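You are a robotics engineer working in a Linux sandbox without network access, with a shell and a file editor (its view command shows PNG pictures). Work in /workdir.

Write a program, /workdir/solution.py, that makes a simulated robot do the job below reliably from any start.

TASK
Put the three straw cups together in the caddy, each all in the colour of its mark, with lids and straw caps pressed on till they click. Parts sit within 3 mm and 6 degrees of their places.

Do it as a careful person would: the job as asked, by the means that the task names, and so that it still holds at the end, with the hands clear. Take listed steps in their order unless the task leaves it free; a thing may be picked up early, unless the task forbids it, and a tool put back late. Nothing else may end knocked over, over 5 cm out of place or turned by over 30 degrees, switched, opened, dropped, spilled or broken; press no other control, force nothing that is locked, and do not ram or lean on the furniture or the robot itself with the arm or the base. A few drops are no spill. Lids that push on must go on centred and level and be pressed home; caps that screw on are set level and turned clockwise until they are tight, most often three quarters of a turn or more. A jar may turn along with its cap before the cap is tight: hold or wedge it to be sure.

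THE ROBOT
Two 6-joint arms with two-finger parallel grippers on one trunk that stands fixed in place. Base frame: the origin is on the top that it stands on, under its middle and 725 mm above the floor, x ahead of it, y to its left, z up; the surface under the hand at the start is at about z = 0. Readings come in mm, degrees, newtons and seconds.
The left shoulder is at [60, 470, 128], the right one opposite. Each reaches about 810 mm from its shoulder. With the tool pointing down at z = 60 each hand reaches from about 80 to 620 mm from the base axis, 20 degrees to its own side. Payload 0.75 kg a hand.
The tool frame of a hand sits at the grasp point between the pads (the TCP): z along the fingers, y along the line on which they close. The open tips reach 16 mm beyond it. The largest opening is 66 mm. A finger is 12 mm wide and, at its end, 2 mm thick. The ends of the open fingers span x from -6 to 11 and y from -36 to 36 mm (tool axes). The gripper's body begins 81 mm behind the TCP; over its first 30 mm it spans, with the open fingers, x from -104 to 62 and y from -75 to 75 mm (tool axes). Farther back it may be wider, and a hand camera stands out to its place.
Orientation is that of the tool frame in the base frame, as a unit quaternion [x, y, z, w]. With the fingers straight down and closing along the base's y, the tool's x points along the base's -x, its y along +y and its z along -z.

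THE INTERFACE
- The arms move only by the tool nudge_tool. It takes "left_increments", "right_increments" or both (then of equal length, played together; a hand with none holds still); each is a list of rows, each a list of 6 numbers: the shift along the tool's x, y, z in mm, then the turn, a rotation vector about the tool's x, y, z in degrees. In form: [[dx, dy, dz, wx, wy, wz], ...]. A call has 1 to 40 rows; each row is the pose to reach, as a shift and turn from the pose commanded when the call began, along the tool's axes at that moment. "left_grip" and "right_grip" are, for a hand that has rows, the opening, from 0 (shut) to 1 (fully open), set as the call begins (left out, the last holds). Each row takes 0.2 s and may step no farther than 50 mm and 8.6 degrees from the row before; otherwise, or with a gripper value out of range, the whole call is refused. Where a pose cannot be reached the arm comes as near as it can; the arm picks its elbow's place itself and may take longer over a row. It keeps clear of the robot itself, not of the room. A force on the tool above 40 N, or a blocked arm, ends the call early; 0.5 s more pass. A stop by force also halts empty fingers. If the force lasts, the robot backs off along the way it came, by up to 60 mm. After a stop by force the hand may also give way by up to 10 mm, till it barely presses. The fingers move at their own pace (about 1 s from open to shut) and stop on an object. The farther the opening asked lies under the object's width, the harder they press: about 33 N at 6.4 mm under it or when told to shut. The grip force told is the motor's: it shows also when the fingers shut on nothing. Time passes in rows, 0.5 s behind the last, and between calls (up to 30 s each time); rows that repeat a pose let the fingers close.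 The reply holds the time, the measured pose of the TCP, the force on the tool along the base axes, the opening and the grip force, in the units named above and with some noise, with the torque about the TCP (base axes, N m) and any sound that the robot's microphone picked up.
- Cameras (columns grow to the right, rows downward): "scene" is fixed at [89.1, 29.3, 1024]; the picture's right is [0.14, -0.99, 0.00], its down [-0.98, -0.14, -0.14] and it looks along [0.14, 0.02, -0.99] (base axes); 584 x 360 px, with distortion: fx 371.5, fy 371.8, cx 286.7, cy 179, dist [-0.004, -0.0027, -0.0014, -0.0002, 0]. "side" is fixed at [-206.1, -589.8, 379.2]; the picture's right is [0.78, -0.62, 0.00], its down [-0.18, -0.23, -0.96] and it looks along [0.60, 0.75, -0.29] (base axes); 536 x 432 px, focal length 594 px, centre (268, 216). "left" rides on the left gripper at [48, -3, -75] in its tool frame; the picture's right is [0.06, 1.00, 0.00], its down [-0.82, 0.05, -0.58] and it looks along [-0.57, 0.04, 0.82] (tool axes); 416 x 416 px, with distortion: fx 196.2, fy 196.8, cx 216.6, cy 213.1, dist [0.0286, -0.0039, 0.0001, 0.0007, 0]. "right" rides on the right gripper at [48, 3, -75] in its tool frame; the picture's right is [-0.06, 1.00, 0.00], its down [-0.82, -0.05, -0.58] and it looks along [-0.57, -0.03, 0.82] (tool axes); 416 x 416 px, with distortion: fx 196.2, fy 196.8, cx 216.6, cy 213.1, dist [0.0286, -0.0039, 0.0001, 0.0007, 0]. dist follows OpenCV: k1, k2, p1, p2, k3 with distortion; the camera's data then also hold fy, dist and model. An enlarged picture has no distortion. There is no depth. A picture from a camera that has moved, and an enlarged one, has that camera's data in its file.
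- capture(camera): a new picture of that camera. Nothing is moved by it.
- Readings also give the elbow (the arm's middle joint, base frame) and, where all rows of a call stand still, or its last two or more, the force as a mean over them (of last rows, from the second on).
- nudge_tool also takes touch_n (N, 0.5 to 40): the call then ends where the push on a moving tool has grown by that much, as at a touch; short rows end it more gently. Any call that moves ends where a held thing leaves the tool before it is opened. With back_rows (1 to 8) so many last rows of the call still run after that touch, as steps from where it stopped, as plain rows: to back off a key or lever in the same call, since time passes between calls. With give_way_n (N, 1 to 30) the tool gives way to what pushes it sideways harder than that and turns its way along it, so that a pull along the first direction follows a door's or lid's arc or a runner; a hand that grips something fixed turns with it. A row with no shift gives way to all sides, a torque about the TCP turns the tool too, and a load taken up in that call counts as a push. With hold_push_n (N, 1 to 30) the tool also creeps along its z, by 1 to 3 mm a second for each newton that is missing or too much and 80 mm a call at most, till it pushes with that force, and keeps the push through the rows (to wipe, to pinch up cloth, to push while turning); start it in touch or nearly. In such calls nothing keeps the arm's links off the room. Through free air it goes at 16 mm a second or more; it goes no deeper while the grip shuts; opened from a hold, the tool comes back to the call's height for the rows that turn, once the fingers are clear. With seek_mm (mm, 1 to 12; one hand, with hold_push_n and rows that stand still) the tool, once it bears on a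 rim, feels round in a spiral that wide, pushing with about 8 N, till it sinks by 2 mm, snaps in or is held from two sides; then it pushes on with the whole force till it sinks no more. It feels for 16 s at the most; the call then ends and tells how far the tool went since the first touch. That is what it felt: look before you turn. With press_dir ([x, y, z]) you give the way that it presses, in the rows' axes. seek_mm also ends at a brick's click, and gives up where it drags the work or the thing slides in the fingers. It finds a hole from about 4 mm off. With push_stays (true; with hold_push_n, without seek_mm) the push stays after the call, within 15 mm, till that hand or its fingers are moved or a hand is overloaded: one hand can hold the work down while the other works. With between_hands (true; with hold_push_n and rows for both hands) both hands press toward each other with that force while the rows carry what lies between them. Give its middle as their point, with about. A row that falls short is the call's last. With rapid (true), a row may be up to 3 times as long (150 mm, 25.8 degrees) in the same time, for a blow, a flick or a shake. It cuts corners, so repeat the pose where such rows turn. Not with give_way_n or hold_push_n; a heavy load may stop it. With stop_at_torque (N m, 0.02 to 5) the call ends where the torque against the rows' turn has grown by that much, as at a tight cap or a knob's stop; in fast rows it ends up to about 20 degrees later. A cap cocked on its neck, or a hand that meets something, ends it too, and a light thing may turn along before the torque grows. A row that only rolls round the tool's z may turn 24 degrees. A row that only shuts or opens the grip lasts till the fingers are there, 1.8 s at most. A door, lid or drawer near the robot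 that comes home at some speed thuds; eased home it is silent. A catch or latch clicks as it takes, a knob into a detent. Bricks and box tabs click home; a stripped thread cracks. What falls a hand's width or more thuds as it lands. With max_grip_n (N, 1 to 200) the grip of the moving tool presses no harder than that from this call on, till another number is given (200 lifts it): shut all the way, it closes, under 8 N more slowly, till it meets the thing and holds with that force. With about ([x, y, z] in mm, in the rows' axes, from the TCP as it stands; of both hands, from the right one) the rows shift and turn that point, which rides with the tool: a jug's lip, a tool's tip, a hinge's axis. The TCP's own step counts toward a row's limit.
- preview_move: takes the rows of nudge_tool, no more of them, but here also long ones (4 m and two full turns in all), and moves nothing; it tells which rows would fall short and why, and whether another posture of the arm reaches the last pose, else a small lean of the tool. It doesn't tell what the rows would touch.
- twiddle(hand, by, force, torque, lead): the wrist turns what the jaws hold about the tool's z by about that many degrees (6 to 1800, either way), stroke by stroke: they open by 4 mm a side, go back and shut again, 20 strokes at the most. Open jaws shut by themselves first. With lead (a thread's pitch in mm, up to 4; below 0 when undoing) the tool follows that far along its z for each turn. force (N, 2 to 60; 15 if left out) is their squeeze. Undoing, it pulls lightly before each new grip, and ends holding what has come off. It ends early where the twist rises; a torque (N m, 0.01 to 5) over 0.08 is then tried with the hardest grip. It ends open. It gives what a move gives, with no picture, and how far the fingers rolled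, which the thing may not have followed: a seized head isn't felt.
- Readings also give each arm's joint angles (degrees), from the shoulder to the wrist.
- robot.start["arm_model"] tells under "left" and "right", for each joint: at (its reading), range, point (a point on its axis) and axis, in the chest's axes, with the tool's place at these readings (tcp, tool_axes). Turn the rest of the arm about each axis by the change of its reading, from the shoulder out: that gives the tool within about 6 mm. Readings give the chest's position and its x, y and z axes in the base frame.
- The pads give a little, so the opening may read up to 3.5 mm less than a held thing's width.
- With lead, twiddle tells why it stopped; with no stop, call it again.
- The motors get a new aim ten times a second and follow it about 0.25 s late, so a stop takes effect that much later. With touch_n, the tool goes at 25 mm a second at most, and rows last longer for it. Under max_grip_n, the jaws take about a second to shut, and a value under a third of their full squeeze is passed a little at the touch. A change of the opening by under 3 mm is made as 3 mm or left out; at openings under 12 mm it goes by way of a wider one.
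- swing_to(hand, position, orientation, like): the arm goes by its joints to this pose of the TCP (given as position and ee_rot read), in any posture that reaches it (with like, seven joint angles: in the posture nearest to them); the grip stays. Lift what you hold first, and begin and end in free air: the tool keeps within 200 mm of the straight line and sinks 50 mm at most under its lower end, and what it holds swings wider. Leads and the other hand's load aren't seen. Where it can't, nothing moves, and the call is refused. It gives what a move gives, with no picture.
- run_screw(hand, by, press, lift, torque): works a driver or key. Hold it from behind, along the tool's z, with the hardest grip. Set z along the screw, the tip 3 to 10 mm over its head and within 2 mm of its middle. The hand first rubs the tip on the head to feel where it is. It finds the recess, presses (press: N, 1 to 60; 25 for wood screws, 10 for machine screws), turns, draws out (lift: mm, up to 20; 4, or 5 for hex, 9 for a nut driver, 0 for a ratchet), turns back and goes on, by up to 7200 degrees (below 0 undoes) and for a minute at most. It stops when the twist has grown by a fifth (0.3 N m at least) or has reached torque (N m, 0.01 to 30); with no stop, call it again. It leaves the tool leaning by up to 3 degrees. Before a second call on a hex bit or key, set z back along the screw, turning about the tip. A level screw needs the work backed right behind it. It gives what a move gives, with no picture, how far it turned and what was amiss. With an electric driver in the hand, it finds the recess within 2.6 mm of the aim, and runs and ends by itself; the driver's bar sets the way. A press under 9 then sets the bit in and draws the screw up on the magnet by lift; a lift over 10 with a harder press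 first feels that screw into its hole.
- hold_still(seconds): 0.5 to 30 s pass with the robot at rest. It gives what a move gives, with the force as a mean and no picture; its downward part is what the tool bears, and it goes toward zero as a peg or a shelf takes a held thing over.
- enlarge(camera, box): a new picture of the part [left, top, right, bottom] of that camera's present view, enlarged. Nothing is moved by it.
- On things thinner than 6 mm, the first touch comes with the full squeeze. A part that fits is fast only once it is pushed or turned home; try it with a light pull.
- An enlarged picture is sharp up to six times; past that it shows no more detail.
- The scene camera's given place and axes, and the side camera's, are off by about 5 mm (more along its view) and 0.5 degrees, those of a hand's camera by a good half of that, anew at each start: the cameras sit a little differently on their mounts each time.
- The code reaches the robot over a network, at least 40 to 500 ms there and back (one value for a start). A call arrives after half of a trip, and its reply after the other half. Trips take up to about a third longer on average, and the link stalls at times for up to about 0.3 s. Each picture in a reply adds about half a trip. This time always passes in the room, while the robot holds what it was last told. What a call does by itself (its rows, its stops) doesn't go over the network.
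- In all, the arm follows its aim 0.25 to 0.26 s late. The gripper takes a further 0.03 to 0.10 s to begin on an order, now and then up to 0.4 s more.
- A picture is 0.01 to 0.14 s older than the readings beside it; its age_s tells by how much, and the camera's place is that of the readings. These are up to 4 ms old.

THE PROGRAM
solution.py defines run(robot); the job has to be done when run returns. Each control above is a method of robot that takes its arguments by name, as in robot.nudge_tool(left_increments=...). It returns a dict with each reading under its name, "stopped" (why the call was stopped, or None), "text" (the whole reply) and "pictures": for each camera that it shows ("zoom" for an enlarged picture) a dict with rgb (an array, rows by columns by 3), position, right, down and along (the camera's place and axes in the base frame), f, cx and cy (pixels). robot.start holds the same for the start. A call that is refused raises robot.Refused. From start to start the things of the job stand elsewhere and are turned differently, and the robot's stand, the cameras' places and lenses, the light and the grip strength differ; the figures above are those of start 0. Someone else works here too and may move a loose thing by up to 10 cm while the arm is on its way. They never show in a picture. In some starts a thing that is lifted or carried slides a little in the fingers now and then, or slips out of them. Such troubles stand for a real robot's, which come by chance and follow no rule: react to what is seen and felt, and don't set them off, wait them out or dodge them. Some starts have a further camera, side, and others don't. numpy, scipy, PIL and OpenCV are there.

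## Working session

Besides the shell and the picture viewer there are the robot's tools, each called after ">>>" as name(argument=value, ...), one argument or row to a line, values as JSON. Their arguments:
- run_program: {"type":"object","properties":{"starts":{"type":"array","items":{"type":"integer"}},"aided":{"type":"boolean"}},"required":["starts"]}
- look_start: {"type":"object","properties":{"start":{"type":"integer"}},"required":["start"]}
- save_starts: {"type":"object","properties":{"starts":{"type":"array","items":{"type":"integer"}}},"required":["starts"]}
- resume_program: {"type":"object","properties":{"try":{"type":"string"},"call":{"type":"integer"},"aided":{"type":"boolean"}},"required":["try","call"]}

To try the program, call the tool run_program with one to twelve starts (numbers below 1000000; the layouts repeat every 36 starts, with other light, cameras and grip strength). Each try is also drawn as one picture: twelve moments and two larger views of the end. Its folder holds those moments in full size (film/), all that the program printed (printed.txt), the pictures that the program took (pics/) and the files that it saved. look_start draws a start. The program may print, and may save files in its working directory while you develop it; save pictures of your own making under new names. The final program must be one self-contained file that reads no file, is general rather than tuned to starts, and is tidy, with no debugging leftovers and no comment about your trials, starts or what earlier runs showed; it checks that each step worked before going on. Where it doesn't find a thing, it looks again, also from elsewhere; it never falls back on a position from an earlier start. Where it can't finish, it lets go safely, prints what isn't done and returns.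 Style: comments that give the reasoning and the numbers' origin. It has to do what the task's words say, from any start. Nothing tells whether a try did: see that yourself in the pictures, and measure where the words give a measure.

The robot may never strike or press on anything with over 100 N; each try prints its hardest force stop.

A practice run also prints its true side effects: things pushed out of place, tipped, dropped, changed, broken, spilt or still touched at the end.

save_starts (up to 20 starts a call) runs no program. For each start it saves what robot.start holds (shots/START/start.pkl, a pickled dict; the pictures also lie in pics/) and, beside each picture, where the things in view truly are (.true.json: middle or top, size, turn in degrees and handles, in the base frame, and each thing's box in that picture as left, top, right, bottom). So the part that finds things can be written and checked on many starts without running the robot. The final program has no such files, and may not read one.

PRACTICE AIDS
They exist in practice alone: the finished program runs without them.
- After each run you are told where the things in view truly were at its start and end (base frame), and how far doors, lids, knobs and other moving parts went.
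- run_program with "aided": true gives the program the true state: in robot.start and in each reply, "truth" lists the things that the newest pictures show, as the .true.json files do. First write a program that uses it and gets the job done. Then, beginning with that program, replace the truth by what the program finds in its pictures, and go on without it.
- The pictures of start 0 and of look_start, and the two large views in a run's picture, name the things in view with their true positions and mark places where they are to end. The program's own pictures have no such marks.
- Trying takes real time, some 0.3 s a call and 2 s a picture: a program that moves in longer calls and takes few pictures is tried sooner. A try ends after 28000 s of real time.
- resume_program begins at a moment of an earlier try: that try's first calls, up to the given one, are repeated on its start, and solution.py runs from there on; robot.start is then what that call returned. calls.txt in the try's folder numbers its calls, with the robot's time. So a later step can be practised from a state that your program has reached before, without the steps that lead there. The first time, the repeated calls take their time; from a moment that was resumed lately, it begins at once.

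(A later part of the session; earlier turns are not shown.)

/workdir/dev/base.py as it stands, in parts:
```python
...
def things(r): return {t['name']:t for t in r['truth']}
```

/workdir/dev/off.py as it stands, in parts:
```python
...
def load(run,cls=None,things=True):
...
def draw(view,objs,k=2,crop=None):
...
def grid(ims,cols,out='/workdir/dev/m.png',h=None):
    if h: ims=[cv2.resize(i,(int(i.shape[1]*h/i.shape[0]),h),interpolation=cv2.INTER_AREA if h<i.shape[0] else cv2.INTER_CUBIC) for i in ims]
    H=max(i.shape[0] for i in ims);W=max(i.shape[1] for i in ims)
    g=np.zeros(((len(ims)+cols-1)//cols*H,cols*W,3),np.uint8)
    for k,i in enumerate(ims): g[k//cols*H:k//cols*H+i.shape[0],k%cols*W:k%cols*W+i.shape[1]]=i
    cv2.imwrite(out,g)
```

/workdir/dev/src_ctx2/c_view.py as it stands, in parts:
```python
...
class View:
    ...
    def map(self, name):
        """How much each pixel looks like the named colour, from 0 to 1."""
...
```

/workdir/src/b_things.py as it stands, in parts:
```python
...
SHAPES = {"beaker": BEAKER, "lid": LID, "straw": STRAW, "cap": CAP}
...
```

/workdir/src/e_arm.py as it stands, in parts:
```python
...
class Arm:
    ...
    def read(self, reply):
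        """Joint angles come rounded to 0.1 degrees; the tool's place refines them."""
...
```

View /workdir/runs/013_start9/film.png

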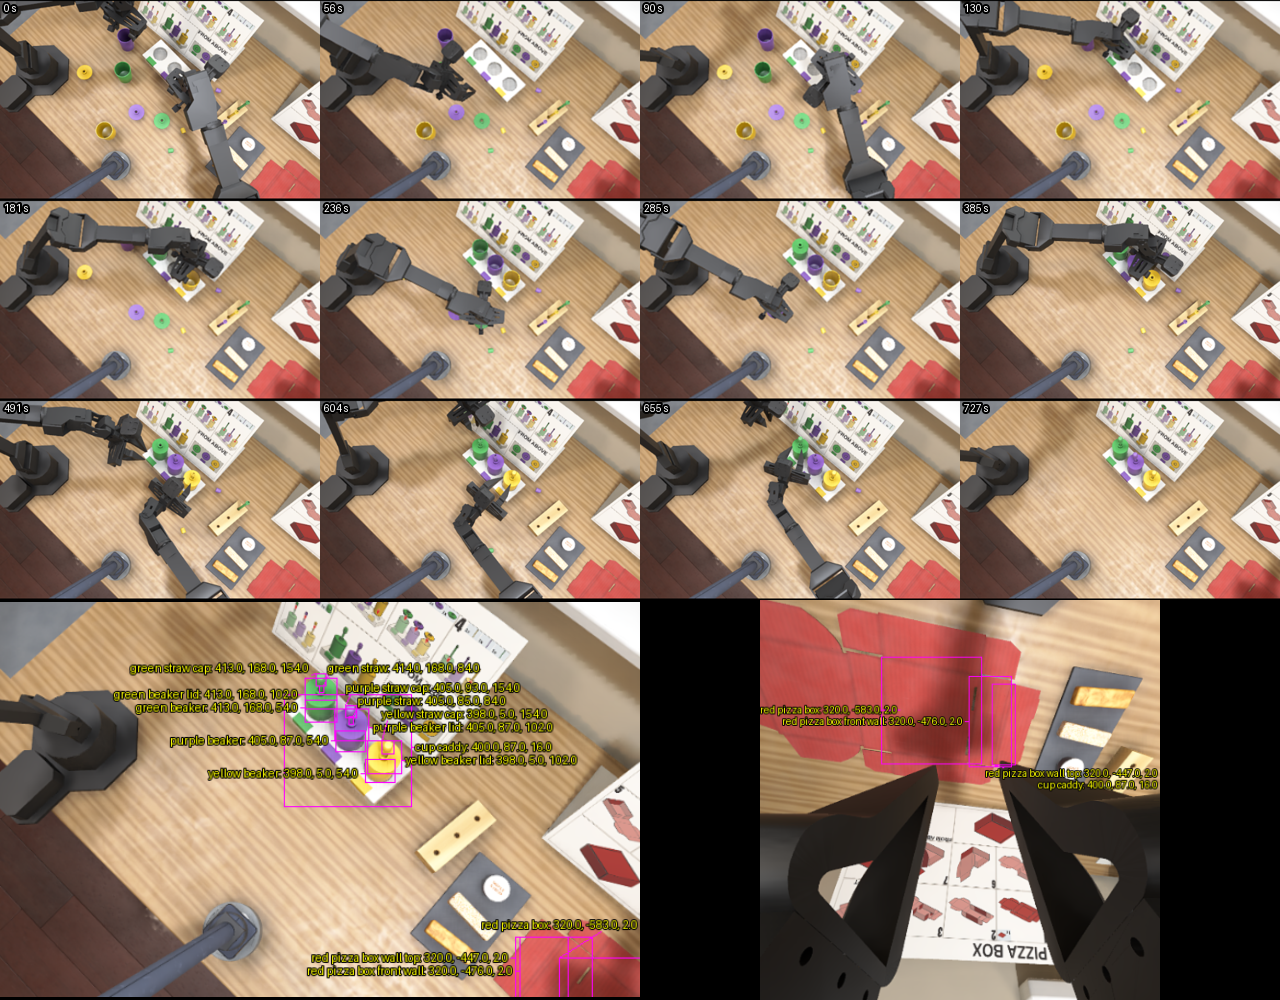

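```bash
cd /workdir && grep -v "step \|views \[" runs/013_start9/dbg.txt | cut -c1-200 | head -230
```

```text
  found green beaker 0.56 [268.74 210.14  43.88] [-0. -0.  1.]
  found purple beaker 0.71 [370.62 295.91  43.89] [-0.  0.  1.]
  found yellow beaker 0.86 [ 71.92 101.81  43.9 ] [-0.  0.  1.]
  found green lid 0.88 [238.87 -11.82  10.49] [0. 0. 1.]
  found purple lid 0.84 [197.61  79.63  10.48] [0. 0. 1.]
  found yellow lid 0.93 [174.22 336.82  10.49] [-0.  0.  1.]
  found green straw 0.82 [ 460.96 -190.82   74.96] [-0.03  0.01  1.  ]
  found purple straw 0.67 [ 361.13 -176.76   74.96] [-0.03  0.01  1.  ]
  found yellow straw 0.71 [ 409.69 -183.39   74.99] [-0.01  0.    1.  ]
  found green cap 0.95 [ 181.31 -109.57    8.5 ] [ 0.77 -0.64  0.  ]
  found purple cap 0.56 [472.12 -91.23   8.5 ] [ 0.2  -0.98  0.  ]
  found yellow cap 0.89 [265.66 -93.19   8.49] [0.41 0.91 0.  ]
view left 0.98 [ 4.87 -0.37  4.74] [-2.42  3.25  3.52]
view left 0.95 [ 0.76 -1.54 -0.01] [ 0.29  0.49 -0.01]
view left 0.89 [ 4.57  2.54 -2.53] [0.02 0.4  0.19]
view left 0.89 [ 1.69 -2.18  1.64] [ 0.4  -0.34  0.17]
view left 0.88 [-1.16  0.08 -1.27] [-0.07 -0.23  0.07]
view left 0.89 [-0.4  -2.59  1.55] [ 0.43 -0.43 -0.12]
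view left 0.90 [-1.24  0.6  -1.7 ] [ 0.   -0.22 -0.05]
view right 0.95 [ 9.11  2.98 -0.35] [-1.29 -0.48 -1.73]
view right 0.96 [ 2.33 -1.69  0.59] [ 0.71 -0.16 -0.13]
view right 0.94 [-1.03 -3.31 -0.61] [0.4  0.1  0.46]
view right 0.93 [0.16 1.78 1.27] [-0.24  0.2  -0.05]
view right 0.86 [ 0.63 -0.09  1.65] [0.03 0.39 0.02]
view right 0.91 [0.66 0.59 1.53] [-0.03  0.24  0.1 ]
view right 0.96 [1.12 0.56 0.14] [-0.19  0.49  0.05]
caddy          [401.43  85.67  16.03] match 0.94 seen 3137
green beaker   [260.69 211.4   43.84] match 0.81 seen 502
purple beaker  [363.35 297.01  43.8 ] match 0.88 seen 612
yellow beaker  [ 61.34 105.15  43.89] match 0.91 seen 497
green lid      [227.85 -11.07  10.61] match 0.80 seen 411
purple lid     [187.24  81.73  10.53] match 0.84 seen 456
yellow lid     [166.21 341.57  10.53] match 0.79 seen 287
green straw    [ 448.27 -192.75   75.  ] match 0.85 seen 409
purple straw   [ 348.8  -177.84   75.  ] match 0.77 seen 308
yellow straw   [ 398.52 -185.28   75.05] match 0.86 seen 448
green cap      [ 169.29 -108.75    8.44] match 0.93 seen 319
purple cap     [460.38 -93.36   8.46] match 0.70 seen 825
yellow cap     [254.16 -92.72   8.43] match 0.74 seen 315
holder         [ 398.82 -185.3    16.  ] match 0.00 seen 0
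leaflets [(array([ 507., -474.]), -2), (array([479., 150.]), 0), (array([0., 0.]), 0)]
left [-1.08 -0.19 -0.09  3.87 -0.05  1.85] [1.52 1.19 0.74] [ 0.05 -0.03  0.1 ] [-0.75  0.29 -3.11] [-0.04 -0.15 -0.19]
right [ 0.23  0.18 -0.64 -1.12  1.34  1.99] [ 2.57 -0.99  0.24] [-0.15 -0.1   0.02] [-0.48  0.33  2.31] [0.04 0.14 0.2 ]
scene [-2.03 -3.46  7.57] [ 0.33  0.38 -0.5 ]
== survey call 47 t 96.7 cpu 18 wall 82
  bring green beaker left 1.00 15 False
  glance
    sight green beaker 0.77 1.00 [-0.39  0.02  0.5 ]
      settle [ 3.5  -0.66 -7.55] [-0.22 -0.05 -0.03]
      settle [-0.34 -0.36  0.2 ] [-0.13 -0.03 -0.28]
    sight green beaker 0.70 1.00 [0.09 0.17 0.13]
      settle [ 1.1  -0.61 -0.85] [-0.1   0.13 -0.48]
    gripped 57.40
    in hand green beaker 0.67 0.69 61 1.00 [ 1.14  0.7  -0.96  0.03  0.43 -0.01] None
    own doubt 0.24
    in hand green beaker 0.70 0.69 79 0.89 [ 0.25  0.3   0.18 -0.06  0.61  0.08] (0.86 125 [-1.12  0.72  0.46])
    offset 3.45 10.90 0.76
      settle [ 1.36 -3.17 -6.9 ] [-0.35 -0.68 -0.21]
      settle [0.57 0.12 0.81] [-0.52 -0.49  0.03]
    in hand green beaker 0.68 0.66 74 0.88 [ 0.41 -0.23  0.08  0.12  0.1  -0.11] (0.87 124 [ 0.07 -0.38  0.34])
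    offset 0.33 3.10 0.86
      lower [-0.99 -0.4  -2.28] [-0.12 -0.06 -0.1 ]
      lower [-0.19 -0.4  -0.52] [ 0.    0.11 -0.33]
    seated 0.82 0.81 (0.57 0.77 0.02)
== green beaker call 69 t 133.6 cpu 21 wall 114
  bring yellow beaker left 1.00 15 False
  glance
    sight yellow beaker 0.96 1.00 [ 3.13 -0.8   0.34]
      settle [-1.3  -2.43 -7.9 ] [-0.04 -0.04  0.14]
      settle [ 0.   -0.21  0.27] [-0.09  0.11  0.11]
    sight yellow beaker 0.96 1.00 [-0.29  0.22  0.24]
      settle [ 0.11 -2.12  0.36] [-0.43 -0.1   0.1 ]
      settle [0.05 0.91 0.11] [ 0.32 -0.14 -0.35]
    gripped 56.80
    in hand yellow beaker 0.90 0.94 80 1.00 [ 1.36  0.54  0.16  0.54 -0.21 -0.04] None
    own doubt 0.21
    in hand yellow beaker 0.65 0.64 83 0.99 [-0.58  0.36 -0.63  0.4   0.25  0.09] (0.89 112 [ 1.31  0.36 -0.18])
    offset 5.26 15.16 0.22
      settle [ 1.99 -0.7  -8.54] [0.12 0.05 0.12]
      settle [ 2.55 -1.32 -0.28] [-0.31 -0.42  0.14]
      settle [-0.09 -0.49 -0.56] [-0.07 -0.14 -0.13]
    in hand yellow beaker 0.60 0.66 82 0.95 [ 0.22  0.41  0.2  -0.07  0.09 -0.17] (0.86 108 [-0.03  0.51  0.01])
    offset 0.54 5.03 0.22
      lower [ 0.71  0.59 -4.38] [-0.34 -0.38  0.27]
      lower [ 0.29  0.1  -4.55] [-0.48 -0.31  0.06]
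      lower [-0.2   0.23  4.74] [-0.94 -0.63  0.11]
      lower [-0.52  1.79 -1.18] [-0.47 -0.58 -0.14]
    seated 0.88 0.79 (0.23 0.99 0.01)
== yellow beaker call 97 t 181.1 cpu 23 wall 161
  bring purple beaker left 1.08 15 False
  glance
    sight purple beaker 0.66 0.93 [-1.4  -0.31  1.12]
      settle [ 2.45 -0.46 -6.93] [-0.15 -0.05  0.04]
      settle [-1.52  0.28  1.12] [-0.17 -0.07 -0.03]
      settle [0.09 0.32 0.23] [-0.46 -0.59 -0.12]
    sight purple beaker 0.49 0.97 [ 0.14 -0.12  0.16]
      settle [ 0.45 -0.91  0.21] [-0.44 -0.27 -0.33]
    gripped 56.60
    in hand purple beaker 0.43 0.45 39 0.99 [ 0.02  0.28 -0.14 -0.08  0.8   0.01] None
    own doubt 0.19
    in hand purple beaker 0.60 0.59 79 0.99 [-1.69 -1.45 -0.21 -0.94  1.12  0.05] (0.87 108 [ 0.28 -0.55 -0.4 ])
    offset 4.78 16.07 1.65
      settle [ 0.1  -0.51 -7.8 ] [ 0.04 -0.1   0.1 ]
      settle [-0.77 -0.37 -1.19] [ 0.01 -0.05 -0.12]
    in hand purple beaker 0.59 0.61 78 0.98 [ 0.09  0.66 -0.1   0.41  0.05  0.01] (0.84 103 [0.2  0.22 0.1 ])
    offset 0.99 5.00 0.43
      lower [-0.22  0.83 -1.47] [ 0.21  0.25 -0.  ]
      lower [ 0.88 -1.11 -0.38] [-0.13  0.13 -0.09]
    seated 0.82 0.86 (0.83 0.88 0.01)
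== purple beaker call 121 t 220.0 cpu 25 wall 206
  bring green lid left 1.00 0 False
  glance
    sight green lid 0.90 1.00 [-0.3  -0.05  1.33]
    sight green lid 0.93 1.00 [-0.06 -0.19  0.28]
      settle [-0.58  0.24 -1.49] [-0.31  0.2   0.03]
      settle [-0.43 -1.14  2.1 ] [-0.31  0.14  0.04]
      settle [ 0.09 -1.7   1.3 ] [-0.42 -0.04 -0.05]
      settle [ 0.15  0.89 -0.95] [ 0.02 -0.03 -0.04]
    gripped 17.40
    in hand green lid 0.57 0.49 26 1.00 [-0.95  0.81 -1.66 -1.8   4.06  0.27] None
    own doubt 0.59
    in hand green lid 0.48 0.53 19 1.00 [-0.17  0.17  4.45  0.02  2.93 -0.02] (0.76 60 [-0.18  0.38  0.01])
    offset 1.92 18.04 3.02
      settle [ -1.64  -0.52 -14.07] [ 0.08 -3.02 -0.01]
      settle [0.03 0.56 1.14] [-0.33 -0.54  0.04]
    in hand green lid 0.44 0.49 16 1.00 [ 0.05 -0.77  0.1  -1.01  0.01 -0.15] (0.76 44 [ 0.13 -0.24  0.05])
    offset 1.15 2.91 0.93
      lower [-1.01  1.41 -2.83] [ 0.38  0.46 -0.03]
      lower [-0.91  0.98 -2.77] [ 0.58  0.64 -0.07]
      lower [ 0.02  0.41 -2.97] [ 0.71  0.68 -0.12]
    in hand green lid 0.59 0.61 21 1.00 [-0.65  0.36 -2.85  0.23  0.97  0.09] (0.68 36 [-0.1  -0.45 -0.01])
    entered 0.13 3.13 0.75
      press 5 [-0.51  0.17 -2.85  0.16  0.09 -0.01] [ 0.9 -0.4  9.5] 17.10
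   >> 146 262.00 nudge_tool ['heard: snap']
      press 12 [-0.31  0.07 -1.76  0.11 -0.03 -0.06] [ 2.1  0.1 15.2] 17.10
      press 19 [-0.55  0.47 -1.58  0.32  0.07 -0.07] [ 9.1 -8.8 23.4] 17.10
    seated 0.81 0.65 (0.14 0.68 0.02)
== green lid call 152 t 269.1 cpu 30 wall 293
  bring purple lid left 1.00 0 False
  glance
    sight purple lid 0.94 1.00 [ 0.01 -0.03  1.1 ]
    sight purple lid 0.89 1.00 [-0.04  0.17  0.38]
      settle [ 1.59 -0.39 -0.1 ] [-0.11  0.11 -0.28]
      settle [-0.24 -0.26 -0.31] [ 0.11  0.11 -0.28]
    gripped 17.80
    in hand purple lid 0.53 0.58 29 1.00 [-2.39 -0.03  4.77  0.05  7.21  0.  ] None
    own doubt 0.62
    in hand purple lid 0.69 0.82 18 1.00 [-0.55 -0.56  6.9  15.78 -8.53  0.06] (0.55 39 [ 0.45 -0.22  0.11])
    offset 2.42 24.28 18.21
      settle [-1.58  0.38 -8.99] [ 0.12  0.27 -0.07]
      settle [ 0.22  2.96 -5.41] [ 0.83  0.55 -0.28]
      settle [ 0.4   2.53 -5.14] [ 1.19  0.84 -0.09]
      settle [ 0.76  2.64 -5.1 ] [ 1.29  1.15 -0.51]
      settle [ 0.39  1.91 -5.55] [ 0.6   0.57 -0.01]
      settle [ 0.53  1.79 -5.34] [0.63 0.58 0.14]
    in hand purple lid 0.51 0.54 20 0.94 [  0.91   1.27 -13.     4.32  -2.87  -0.01] (0.59 43 [ 0.22 -0.32 -0.46])
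    offset 1.44 -3.22 5.75
      settle [ 0.68 -3.81 -0.19] [-0.69 -0.76  0.14]
      settle [-0.9  -2.01 -0.38] [-0.38 -0.23  0.03]
      settle [ 0.05 -1.03  2.21] [-0.49 -0.47  0.09]
      settle [ 0.28 -2.1   1.62] [-0.56 -0.55  0.41]
      settle [ 0.08 -1.02  1.81] [-0.42 -0.5   0.06]
      settle [ 1.09 -1.04  0.9 ] [-0.48 -0.58  0.4 ]
    in hand purple lid 0.59 0.81 55 0.88 [ -1.93  -4.2    2.1  -17.03   9.14   0.4 ] (0.61 47 [-0.51 -0.21 -0.39])
    offset 3.25 5.55 19.68
      settle [ 0.29 -1.61 -4.26] [-0.44 -0.15  0.1 ]
      settle [-0.78  0.14  1.97] [-0.34 -0.45 -0.02]
    in hand purple lid 0.71 0.81 30 0.97 [0.11 0.06 0.77 0.81 0.12 0.02] (0.48 28 [ 0.09  0.22 -0.18])
    offset 0.80 2.99 1.08
      lower [ 0.07 -0.85 -0.21] [-0.67 -0.92 -0.22]
    in hand purple lid 0.66 0.76 30 0.97 [ 0.06  0.39 -0.09  0.09 -0.16 -0.03] (0.52 24 [-0.23  0.4  -0.01])
    entered 0.71 3.13 1.03
   >> 189 325.70 nudge_tool ['heard: snap']
      press 5 [-1.11  0.42 -2.82  0.31  0.37 -0.09] [ 5.3 -4.7 13.9] 17.60
      press 12 [-1.    0.41 -2.74  0.32  0.38  0.01] [ 0.7  2.  13.2] 17.60
    seated 0.76 0.60 (0.15 2.25 0.01)
== purple lid call 195 t 332.8 cpu 34 wall 425
  bring yellow lid left 1.37 15 False
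  glance
    sight yellow lid 0.92 1.00 [ 0.18 -3.55  0.87]
    sight yellow lid 0.90 1.00 [-0.53 -0.16  0.21]
      settle [-1.36 -1.72 -0.53] [-0.57 -0.13 -0.07]
      settle [ 0.15 -1.06 -0.45] [-0.4  -0.31 -0.35]
    gripped 17.80
    in hand yellow lid 0.76 0.82 41 1.00 [-1.43 -1.43 -0.12 -0.67  0.    0.14] None
    own doubt 0.50
    in hand yellow lid 0.81 0.91 41 1.00 [-1.27 -0.5  -0.96  0.02  0.48  0.14] (0.69 42 [ 0.34  0.31 -0.08])
    offset 1.93 13.40 0.68
      settle [ 0.83  1.82 -9.39] [-0.13 -0.67 -0.21]
      settle [ 1.11 -1.02  2.45] [-0.87 -0.64  0.01]
      settle [-1.    1.53 -2.  ] [-0.17 -0.18 -0.02]
      settle [ 0.17 -0.58  0.14] [-0.72 -0.49  0.  ]
    in hand yellow lid 0.80 0.90 36 1.00 [-0.12  0.22  0.58  0.1  -0.11  0.01] (0.69 42 [ 0.13 -0.22  0.13])
    offset 1.03 4.30 0.95
      lower [-0.37  0.72 -2.66] [-0.41 -0.18 -0.16]
      lower [-0.45  0.94 -2.37] [-0.33 -0.19 -0.18]
    in hand yellow lid 0.79 0.90 37 1.00 [ 0.25 -0.3  -0.67 -0.16 -0.64 -0.01] (0.65 34 [-0.02 -0.48  0.25])
    entered 1.49 4.45 0.58
   >> 219 374.20 nudge_tool ['heard: snap']
      press 5 [ 0.35 -0.1   0.02  0.12  0.08 -0.16] [ 12.6 -15.4  17.3] 17.80
      press 12 [ 0.7  -0.86 -0.24 -0.25 -0.11 -0.12] [-8.7 12.9  5.1] 17.80
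    seated 0.90 0.55 (0.07 0.15 0.00)
== yellow lid call 225 t 381.4 cpu 35 wall 509
  bring purple straw left 1.10 65 False
  glance
    sight purple straw 0.83 0.84 [1.11 1.28 0.25]
    sight purple straw 0.79 0.67 [ 0.57 -0.23  0.36]
      settle [ 1.57 -0.8  -0.57] [0.29 0.17 0.26]
      settle [-0.27  0.14 -0.42] [-0.11 -0.06 -0.01]
    gripped 6.60
    in hand purple straw 0.75 0.88 29 0.93 [ 0.29 -0.36 -0.02 -0.03  0.15 -0.01] None
    own doubt 2.15
    watch 0.56 (100 28 45 210)
    in hand purple straw 0.73 0.91 115 1.00 [-0.18 -0.01  0.63 -0.2   0.   -0.06] (0.89 51 [-0.5   0.62 -0.12])
    offset 1.82 12.65 0.11
      settle [-1.02 -1.5  -8.65] [ 0.09 -0.06 -0.1 ]
      settle [-0.54  0.28 -0.69] [ 0.59 -0.12  0.55]
    in hand purple straw 0.68 0.88 106 0.99 [-0.57  0.58 -0.26  0.22 -0.04  0.03] (0.87 43 [-0.32 -0.26 -0.4 ])
    offset 0.56 4.83 0.37
      lower [ 0.46 -1.5   1.63] [-0.02 -0.26 -0.16]
      lower [ 0.9  -0.39  1.46] [-0.3  -0.09 -0.07]
      lower [-0.31 -2.7   0.72] [-0.29 -0.16 -0.24]
      lower [ 0.37 -1.19  0.91] [-0.29 -0.33 -0.34]
      lower [ 0.46 -2.04 -0.98] [-0.36 -0.24 -0.24]
    seated 0.80 0.80 (0.78 -0.19 0.08)
== purple straw call 255 t 433.5 cpu 39 wall 601
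  bring yellow straw right 1.00 65 False
  glance
    sight yellow straw 0.81 1.00 [0.25 1.88 1.2 ]
    sight yellow straw 0.90 1.00 [ 1.45 -0.16  0.24]
```

```bash
cd /workdir && grep -v "step \|views \[" runs/013_start9/dbg.txt | cut -c1-200 | tail -n +231
```

```text
      settle [ 2.82 -0.25  1.11] [ 0.23 -0.49  0.09]
      settle [ 0.21 -0.89 -0.23] [-0.15 -0.02 -0.29]
    gripped 6.70
    in hand yellow straw 0.79 0.88 31 1.00 [ 0.72  0.18 -0.39 -0.   -0.35 -0.01] None
    own doubt 21.58
    watch 1.99 (300 28 45 290)
    in hand yellow straw 0.80 0.92 100 1.00 [-0.82  0.24  0.75  0.12  0.89 -0.02] (0.89 50 [-0.77 -0.7   0.35])
    offset 0.73 15.87 0.79
      settle [  0.24  -0.69 -11.87] [-0.01 -0.79  0.08]
      settle [ 0.55 -0.54 -1.95] [-0.08 -0.46 -0.12]
    in hand yellow straw 0.77 0.90 95 1.00 [ 0.04 -0.1  -0.05 -0.08 -0.04  0.01] (0.89 42 [ 0.35 -0.09  0.17])
    offset 1.08 5.73 0.42
      lower [-0.46  0.42  0.19] [ 0.12 -0.13  0.18]
      lower [-0.35  1.36 -0.9 ] [ 0.36  0.05 -0.09]
      lower [0.69 0.73 1.51] [ 0.53 -0.3  -0.22]
      lower [-0.22  0.33 -0.17] [ 0.36 -0.12 -0.02]
      lower [-0.82 -0.71 -1.44] [ 0.07 -0.12  0.01]
    seated 0.88 0.78 (0.64 -0.57 0.01)
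== yellow straw call 285 t 489.2 cpu 41 wall 689
  bring green straw left 1.65 65 False
  glance
    sight green straw 0.91 1.00 [0.05 0.3  0.86]
    sight green straw 0.85 1.00 [-0.1   0.3   0.28]
      settle [ 0.57 -1.56 -0.04] [-0.02  0.04 -0.24]
      settle [ 0.46  0.76 -3.11] [0.43 0.21 0.05]
      settle [-0.81 -0.02 -4.32] [0.14 0.03 0.06]
      settle [ 1.38  1.41 -0.53] [-0.34 -0.18  0.31]
      settle [-0.76 -0.18 -0.97] [-0.37 -0.29 -0.15]
    gripped 6.60
    in hand green straw 0.77 0.86 29 1.00 [-0.85 -0.29  0.04 -0.32  0.19  0.01] None
    own doubt 0.98
    watch 0.47 (100 28 45 290)
    in hand green straw 0.78 0.95 143 1.00 [ 0.34 -0.02 -1.17  0.06  0.08  0.01] (0.91 70 [ 1.19 -1.35 -0.28])
    offset 2.07 10.54 0.33
      settle [-0.09 -2.06 -6.54] [-0.31 -0.13  0.04]
      settle [-1.32 -0.69  2.07] [-0.35 -0.1  -0.08]
      settle [-0.05 -0.48  1.55] [-0.26 -0.21  0.17]
    in hand green straw 0.72 0.89 122 1.00 [-0.22 -0.67 -0.13 -0.12  0.03  0.02] (0.82 51 [ 0.13 -0.41 -0.32])
    offset 0.37 2.63 0.28
      lower [ 0.48 -2.37  1.04] [-0.35 -0.36 -0.21]
      lower [-0.25 -0.14  0.08] [-0.24 -0.21 -0.29]
      lower [-0.96 -0.79  0.71] [-0.47  0.08 -0.32]
      lower [-0.44 -1.   -0.04] [-0.43  0.02 -0.52]
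      lower [ 0.21 -1.08  1.16] [-0.39 -0.13 -0.41]
    seated 0.89 0.82 (0.46 -0.40 0.01)
== green straw call 319 t 550.5 cpu 43 wall 788
  bring yellow cap right 1.00 80 False
  glance
    sight yellow cap 0.96 1.00 [0.71 0.18 0.59]
    sight yellow cap 0.95 1.00 [-0.02  0.04  0.08]
      settle [-0.33  0.38 -0.76] [-0.02  0.07  0.05]
    gripped 16.00
    in hand yellow cap 0.84 0.90 46 1.00 [-0.9   0.59 -1.02 -1.45  0.9   0.2 ] None
    own doubt 1.17
    watch 0.51 (260 12 15 290)
    in hand yellow cap 0.65 0.73 84 1.00 [-2.32 -0.56 -1.1  -0.13 -0.56 -0.13] (0.85 54 [ 0.68  0.15 -0.39])
    offset 4.10 13.04 0.68
      settle [ 1.12 -0.41 -4.03] [ 0.22  0.06 -0.04]
      settle [ 0.23 -0.45  2.48] [ 0.2  -0.06  0.14]
      settle [0.21 0.8  1.44] [0.23 0.15 0.49]
    in hand yellow cap 0.75 0.76 85 1.00 [ 0.97 -0.33  0.09 -0.18 -0.66  0.02] (0.80 50 [ 0.65 -0.27  0.  ])
    offset 0.95 2.65 0.81
      lower [-0.    0.59 -1.78] [ 0.03 -0.08  0.56]
    in hand yellow cap 0.64 0.65 68 1.00 [ 2.3  -0.18  1.15 -0.46 -3.84 -0.13] (0.61 30 [2.27 0.27 0.21])
    entered 0.71 8.73 3.62
      press 5 [ 0.14  0.61 -1.89 -0.2  -0.01 -0.01] [0.5 2.9 8.4] 16.00
   >> 346 594.90 nudge_tool ['heard: snap']
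      press 12 [ 0.11  0.1  -0.7  -0.21 -0.07 -0.12] [ -2.2 -11.5  12.8] 16.00
      press 19 [ 0.11  0.12 -0.49 -0.18 -0.17 -0.1 ] [-0.1 -1.3 17.9] 16.00
    seated 0.91 0.85 (0.05 0.10 0.00)
== yellow cap call 353 t 602.1 cpu 46 wall 877
  bring green cap right 1.40 80 False
  glance
    sight green cap 0.96 1.00 [1.32 0.77 0.34]
    sight green cap 0.96 1.00 [-0.26  0.01  0.16]
      settle [-0.56 -0.46 -0.61] [ 0.21 -0.02 -0.3 ]
    gripped 16.00
    in hand green cap 0.84 0.90 48 1.00 [-0.46  0.16 -0.54  0.53  0.69 -0.99] None
    own doubt 1.22
    watch 0.53 (280 12 15 210)
    in hand green cap 0.83 0.89 105 1.00 [-1.98 -0.02  0.3  -0.81 -0.58  0.17] (0.91 64 [-0.51 -1.43 -0.3 ])
    offset 1.77 19.28 0.79
      settle [ -0.18   1.43 -10.35] [0.16 0.1  0.04]
      settle [ 0.5   0.6  -1.44] [-0.24 -0.1   0.09]
    in hand green cap 0.84 0.90 107 1.00 [ 0.16  0.42 -0.58  0.33 -0.08 -0.02] (0.82 55 [0.13 0.85 0.13])
    offset 0.69 4.73 0.28
      lower [ 0.59 -0.11 -0.12] [0.25 0.   0.06]
    in hand green cap 0.71 0.91 96 1.00 [ 0.12 -0.02  0.15  0.27 -0.07  0.02] (0.86 41 [ 0.32  0.13 -0.19])
    entered 0.45 6.48 0.07
      press 5 [ 0.08 -0.47 -0.58  0.22 -0.14  0.  ] [ -4.  -17.    6.1] 16.00
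   >> 379 645.60 nudge_tool ['heard: snap']
      press 12 [ 0.46 -0.67  0.43  0.08 -0.32  0.02] [-0.7  0.7 11.5] 16.00
      press 19 [ 0.55 -0.82  0.71 -0.05 -0.23 -0.05] [ 3.2 10.5 16.2] 16.00
    seated 0.97 0.86 (0.05 0.31 0.00)
== green cap call 386 t 653.5 cpu 48 wall 958
  bring purple cap right 1.79 70 False
  glance
    sight purple cap 0.93 1.00 [-0.12  0.83  1.01]
    sight purple cap 0.94 1.00 [ 0.02 -0.04  0.4 ]
      settle [1.87 0.1  1.03] [ 0.3  -0.09 -0.14]
      settle [ 0.42 -1.28 -0.12] [-0.47  0.03 -0.09]
      settle [-0.17 -0.04 -0.25] [-0.39 -0.14  0.23]
    gripped 16.00
    in hand purple cap 0.84 0.90 52 1.00 [-0.34 -0.1  -0.29  0.96  0.43  0.11] None
    own doubt 1.06
    watch 0.44 (280 28 45 210)
    in hand purple cap 0.55 0.80 116 1.00 [-0.7   0.69 -0.18  0.24 -0.84  0.33] (0.89 59 [ 1.29 -1.89 -0.21])
    offset 1.78 14.05 0.97
      settle [ 1.46 -2.01 -9.89] [-0.7   0.64 -0.37]
      settle [-0.14  0.33  0.04] [ 0.39 -0.08  0.27]
    in hand purple cap 0.55 0.81 110 1.00 [-0.34 -0.17  0.35 -0.9   0.27 -0.01] (0.73 41 [-0.74 -0.26  0.2 ])
    offset 0.59 4.08 1.22
      lower [-0.1  -1.34 -3.3 ] [ 0.08 -0.09  0.01]
      lower [0.16 0.21 1.83] [ 0.27 -0.08  0.1 ]
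    in hand purple cap 0.56 0.82 91 1.00 [-0.33  0.38 -0.24  0.92 -0.62  0.1 ] (0.67 25 [ 0.6  -0.47 -0.05])
    entered 0.22 4.06 1.01
      press 5 [ 0.11  0.04 -1.02  0.   -0.3   0.09] [-2.2 -7.5  7. ] 16.00
   >> 414 702.70 nudge_tool ['heard: snap']
      press 12 [ 0.01 -0.05  0.47 -0.04 -0.3   0.06] [ 0.9  2.7 11.9] 16.00
      press 19 [ 0.19  0.03  0.78  0.02 -0.39  0.09] [ 1.4  6.6 17.2] 16.00
    seated 0.93 0.82 (0.05 0.30 0.01)
== purple cap call 421 t 710.2 cpu 51 wall 1045
    sight caddy 0.87 False [-0.34 -0.64  0.04]
== stock call 436 t 722.4 cpu 51 wall 1068
end 436 722.40 51.40 1067.92
```

```bash
cd /workdir && grep -n "views \[\|in hand" runs/013_start9/dbg.txt | sed -n '/lid/{x;p;x;p};h' | cut -c1-170 | head -40; ls runs/013_start9 | head -30; du -sh runs
```

```text
179:        views [60]
180:    in hand green lid 0.57 0.49 26 1.00 [-0.95  0.81 -1.66 -1.8   4.06  0.27] None
182:        views [61, 62]
183:    in hand green lid 0.48 0.53 19 1.00 [-0.17  0.17  4.45  0.02  2.93 -0.02] (0.76 60 [-0.18  0.38  0.01])
188:        views [63, 64]
189:    in hand green lid 0.44 0.49 16 1.00 [ 0.05 -0.77  0.1  -1.01  0.01 -0.15] (0.76 44 [ 0.13 -0.24  0.05])
197:        views [65, 66]
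198:    in hand green lid 0.59 0.61 21 1.00 [-0.65  0.36 -2.85  0.23  0.97  0.09] (0.68 36 [-0.1  -0.45 -0.01])
218:        views [72]
219:    in hand purple lid 0.53 0.58 29 1.00 [-2.39 -0.03  4.77  0.05  7.21  0.  ] None
221:        views [73, 74]
222:    in hand purple lid 0.69 0.82 18 1.00 [-0.55 -0.56  6.9  15.78 -8.53  0.06] (0.55 39 [ 0.45 -0.22  0.11])
235:        views [75, 76]
236:    in hand purple lid 0.51 0.54 20 0.94 [  0.91   1.27 -13.     4.32  -2.87  -0.01] (0.59 43 [ 0.22 -0.32 -0.46])
249:        views [77, 78]
250:    in hand purple lid 0.59 0.81 55 0.88 [ -1.93  -4.2    2.1  -17.03   9.14   0.4 ] (0.61 47 [-0.51 -0.21 -0.39])
255:        views [79, 80]
256:    in hand purple lid 0.71 0.81 30 0.97 [0.11 0.06 0.77 0.81 0.12 0.02] (0.48 28 [ 0.09  0.22 -0.18])
260:        views [81, 82]
261:    in hand purple lid 0.66 0.76 30 0.97 [ 0.06  0.39 -0.09  0.09 -0.16 -0.03] (0.52 24 [-0.23  0.4  -0.01])
281:        views [88]
282:    in hand yellow lid 0.76 0.82 41 1.00 [-1.43 -1.43 -0.12 -0.67  0.    0.14] None
284:        views [89, 90]
285:    in hand yellow lid 0.81 0.91 41 1.00 [-1.27 -0.5  -0.96  0.02  0.48  0.14] (0.69 42 [ 0.34  0.31 -0.08])
294:        views [91, 92]
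295:    in hand yellow lid 0.80 0.90 36 1.00 [-0.12  0.22  0.58  0.1  -0.11  0.01] (0.69 42 [ 0.13 -0.22  0.13])
301:        views [93, 94]
302:    in hand yellow lid 0.79 0.90 37 1.00 [ 0.25 -0.3  -0.67 -0.16 -0.64 -0.01] (0.65 34 [-0.02 -0.48  0.25])
calls.txt
cp_121.pkl
cp_152.pkl
cp_195.pkl
cp_225.pkl
cp_255.pkl
cp_285.pkl
cp_319.pkl
cp_353.pkl
cp_386.pkl
cp_421.pkl
cp_436.pkl
cp_47.pkl
cp_69.pkl
cp_97.pkl
dbg.txt
film
film.png
log.pkl
pics
printed.txt
solution.py
531M	runs
```

```bash
cd /workdir && df -h /workdir | tail -1 && cat > dev/show.py <<'EOF'
# usage: show.py run n1 n2 ...  -> overlays of the fitted things
exec(open('/workdir/dev/off.py').read())
st,views=load(sys.argv[1]); ims=[]
for n in map(int,sys.argv[2:]):
    v=views[n]; f=getattr(v,'fitted',None) or {}
    objs=[]
    for name,T in f.items():
        colour,kind=(None,name) if ' ' not in name else name.split()
        objs.append((st.things['caddy'].shape if kind=='caddy' else SHAPES[kind],T,colour))
    im=draw(v,objs,1.5)
    ims.append(im)
grid(ims,min(4,len(ims)),h=400 if v.camera!='' else None)
EOF
python3 dev/show.py 013 72 73 75 77 60 61 88 89
```

```text
/dev/vda        252G  2.1G   80G   3% /
```

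View /workdir/dev/m.png

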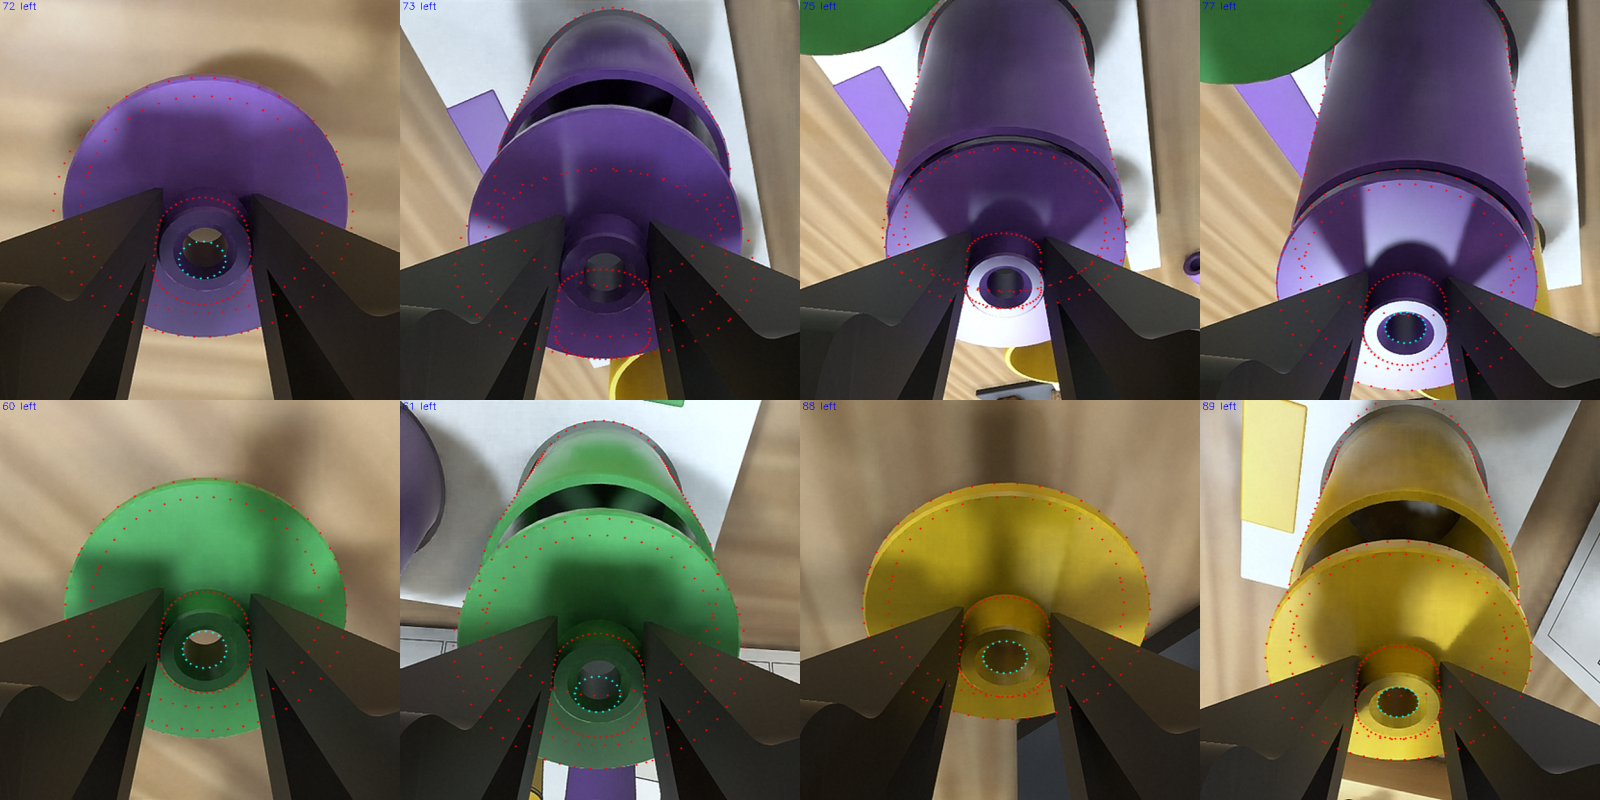

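```bash
cd /workdir && cat > dev/lowm.sh <<'EOF'
#!/bin/sh
# lists fits with their views
awk '/views \[/{v=$0; sub(/ *views /,"",v); next} /sight|in hand|seated/{print v, $0}' /workdir/runs/$1*/dbg.txt | tr -s ' ' | cut -c1-150
EOF
chmod +x dev/lowm.sh; dev/lowm.sh 013 | awk '{print}' | grep -E " 0\.[45][0-9] " | cut -c1-120
```

```text
[30] in hand green beaker 0.67 0.69 61 1.00 [ 1.14 0.7 -0.96 0.03 0.43 -0.01] None
[33, 34] in hand green beaker 0.68 0.66 74 0.88 [ 0.41 -0.23 0.08 0.12 0.1 -0.11] (0.87 124 [ 0.07 -0.38 0.34])
[40] in hand yellow beaker 0.90 0.94 80 1.00 [ 1.36 0.54 0.16 0.54 -0.21 -0.04] None
[43, 44] in hand yellow beaker 0.60 0.66 82 0.95 [ 0.22 0.41 0.2 -0.07 0.09 -0.17] (0.86 108 [-0.03 0.51 0.01])
[49] sight purple beaker 0.49 0.97 [ 0.14 -0.12 0.16]
[50] in hand purple beaker 0.43 0.45 39 0.99 [ 0.02 0.28 -0.14 -0.08 0.8 0.01] None
[51, 52] in hand purple beaker 0.60 0.59 79 0.99 [-1.69 -1.45 -0.21 -0.94 1.12 0.05] (0.87 108 [ 0.28 -0.55 -0.4 ])
[53, 54] in hand purple beaker 0.59 0.61 78 0.98 [ 0.09 0.66 -0.1 0.41 0.05 0.01] (0.84 103 [0.2 0.22 0.1 ])
[60] in hand green lid 0.57 0.49 26 1.00 [-0.95 0.81 -1.66 -1.8 4.06 0.27] None
[61, 62] in hand green lid 0.48 0.53 19 1.00 [-0.17 0.17 4.45 0.02 2.93 -0.02] (0.76 60 [-0.18 0.38 0.01])
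[63, 64] in hand green lid 0.44 0.49 16 1.00 [ 0.05 -0.77 0.1 -1.01 0.01 -0.15] (0.76 44 [ 0.13 -0.24 0.05])
[65, 66] in hand green lid 0.59 0.61 21 1.00 [-0.65 0.36 -2.85 0.23 0.97 0.09] (0.68 36 [-0.1 -0.45 -0.01])
[72] in hand purple lid 0.53 0.58 29 1.00 [-2.39 -0.03 4.77 0.05 7.21 0. ] None
[73, 74] in hand purple lid 0.69 0.82 18 1.00 [-0.55 -0.56 6.9 15.78 -8.53 0.06] (0.55 39 [ 0.45 -0.22 0.11])
[75, 76] in hand purple lid 0.51 0.54 20 0.94 [ 0.91 1.27 -13. 4.32 -2.87 -0.01] (0.59 43 [ 0.22 -0.32 -0.46])
[77, 78] in hand purple lid 0.59 0.81 55 0.88 [ -1.93 -4.2 2.1 -17.03 9.14 0.4 ] (0.61 47 [-0.51 -0.21 -0.39])
[89, 90] in hand yellow lid 0.81 0.91 41 1.00 [-1.27 -0.5 -0.96 0.02 0.48 0.14] (0.69 42 [ 0.34 0.31 -0.08])
[91, 92] in hand yellow lid 0.80 0.90 36 1.00 [-0.12 0.22 0.58 0.1 -0.11 0.01] (0.69 42 [ 0.13 -0.22 0.13])
[95, 96] seated 0.90 0.55 (0.07 0.15 0.00)
[99] sight purple straw 0.79 0.67 [ 0.57 -0.23 0.36]
[104, 105, 106] in hand purple straw 0.68 0.88 106 0.99 [-0.57 0.58 -0.26 0.22 -0.04 0.03] (0.87 43 [-0.32 -0.26 -0.4 ])
[139] in hand yellow cap 0.84 0.90 46 1.00 [-0.9 0.59 -1.02 -1.45 0.9 0.2 ] None
[155] in hand green cap 0.84 0.90 48 1.00 [-0.46 0.16 -0.54 0.53 0.69 -0.99] None
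[159, 160, 161] in hand green cap 0.84 0.90 107 1.00 [ 0.16 0.42 -0.58 0.33 -0.08 -0.02] (0.82 55 [0.13 0.85 0.13])
[171] in hand purple cap 0.84 0.90 52 1.00 [-0.34 -0.1 -0.29 0.96 0.43 0.11] None
[172, 173, 174] in hand purple cap 0.55 0.80 116 1.00 [-0.7 0.69 -0.18 0.24 -0.84 0.33] (0.89 59 [ 1.29 -1.89 -0.21])
[175, 176, 177] in hand purple cap 0.55 0.81 110 1.00 [-0.34 -0.17 0.35 -0.9 0.27 -0.01] (0.73 41 [-0.74 -0.26 0.2 ])
[178, 179, 180] in hand purple cap 0.56 0.82 91 1.00 [-0.33 0.38 -0.24 0.92 -0.62 0.1 ] (0.67 25 [ 0.6 -0.47 -0.05])
```

```bash
cd /workdir && python3 dev/show.py 013 49 50 51 30 43 99 172 175
```

```text
(no output)
```

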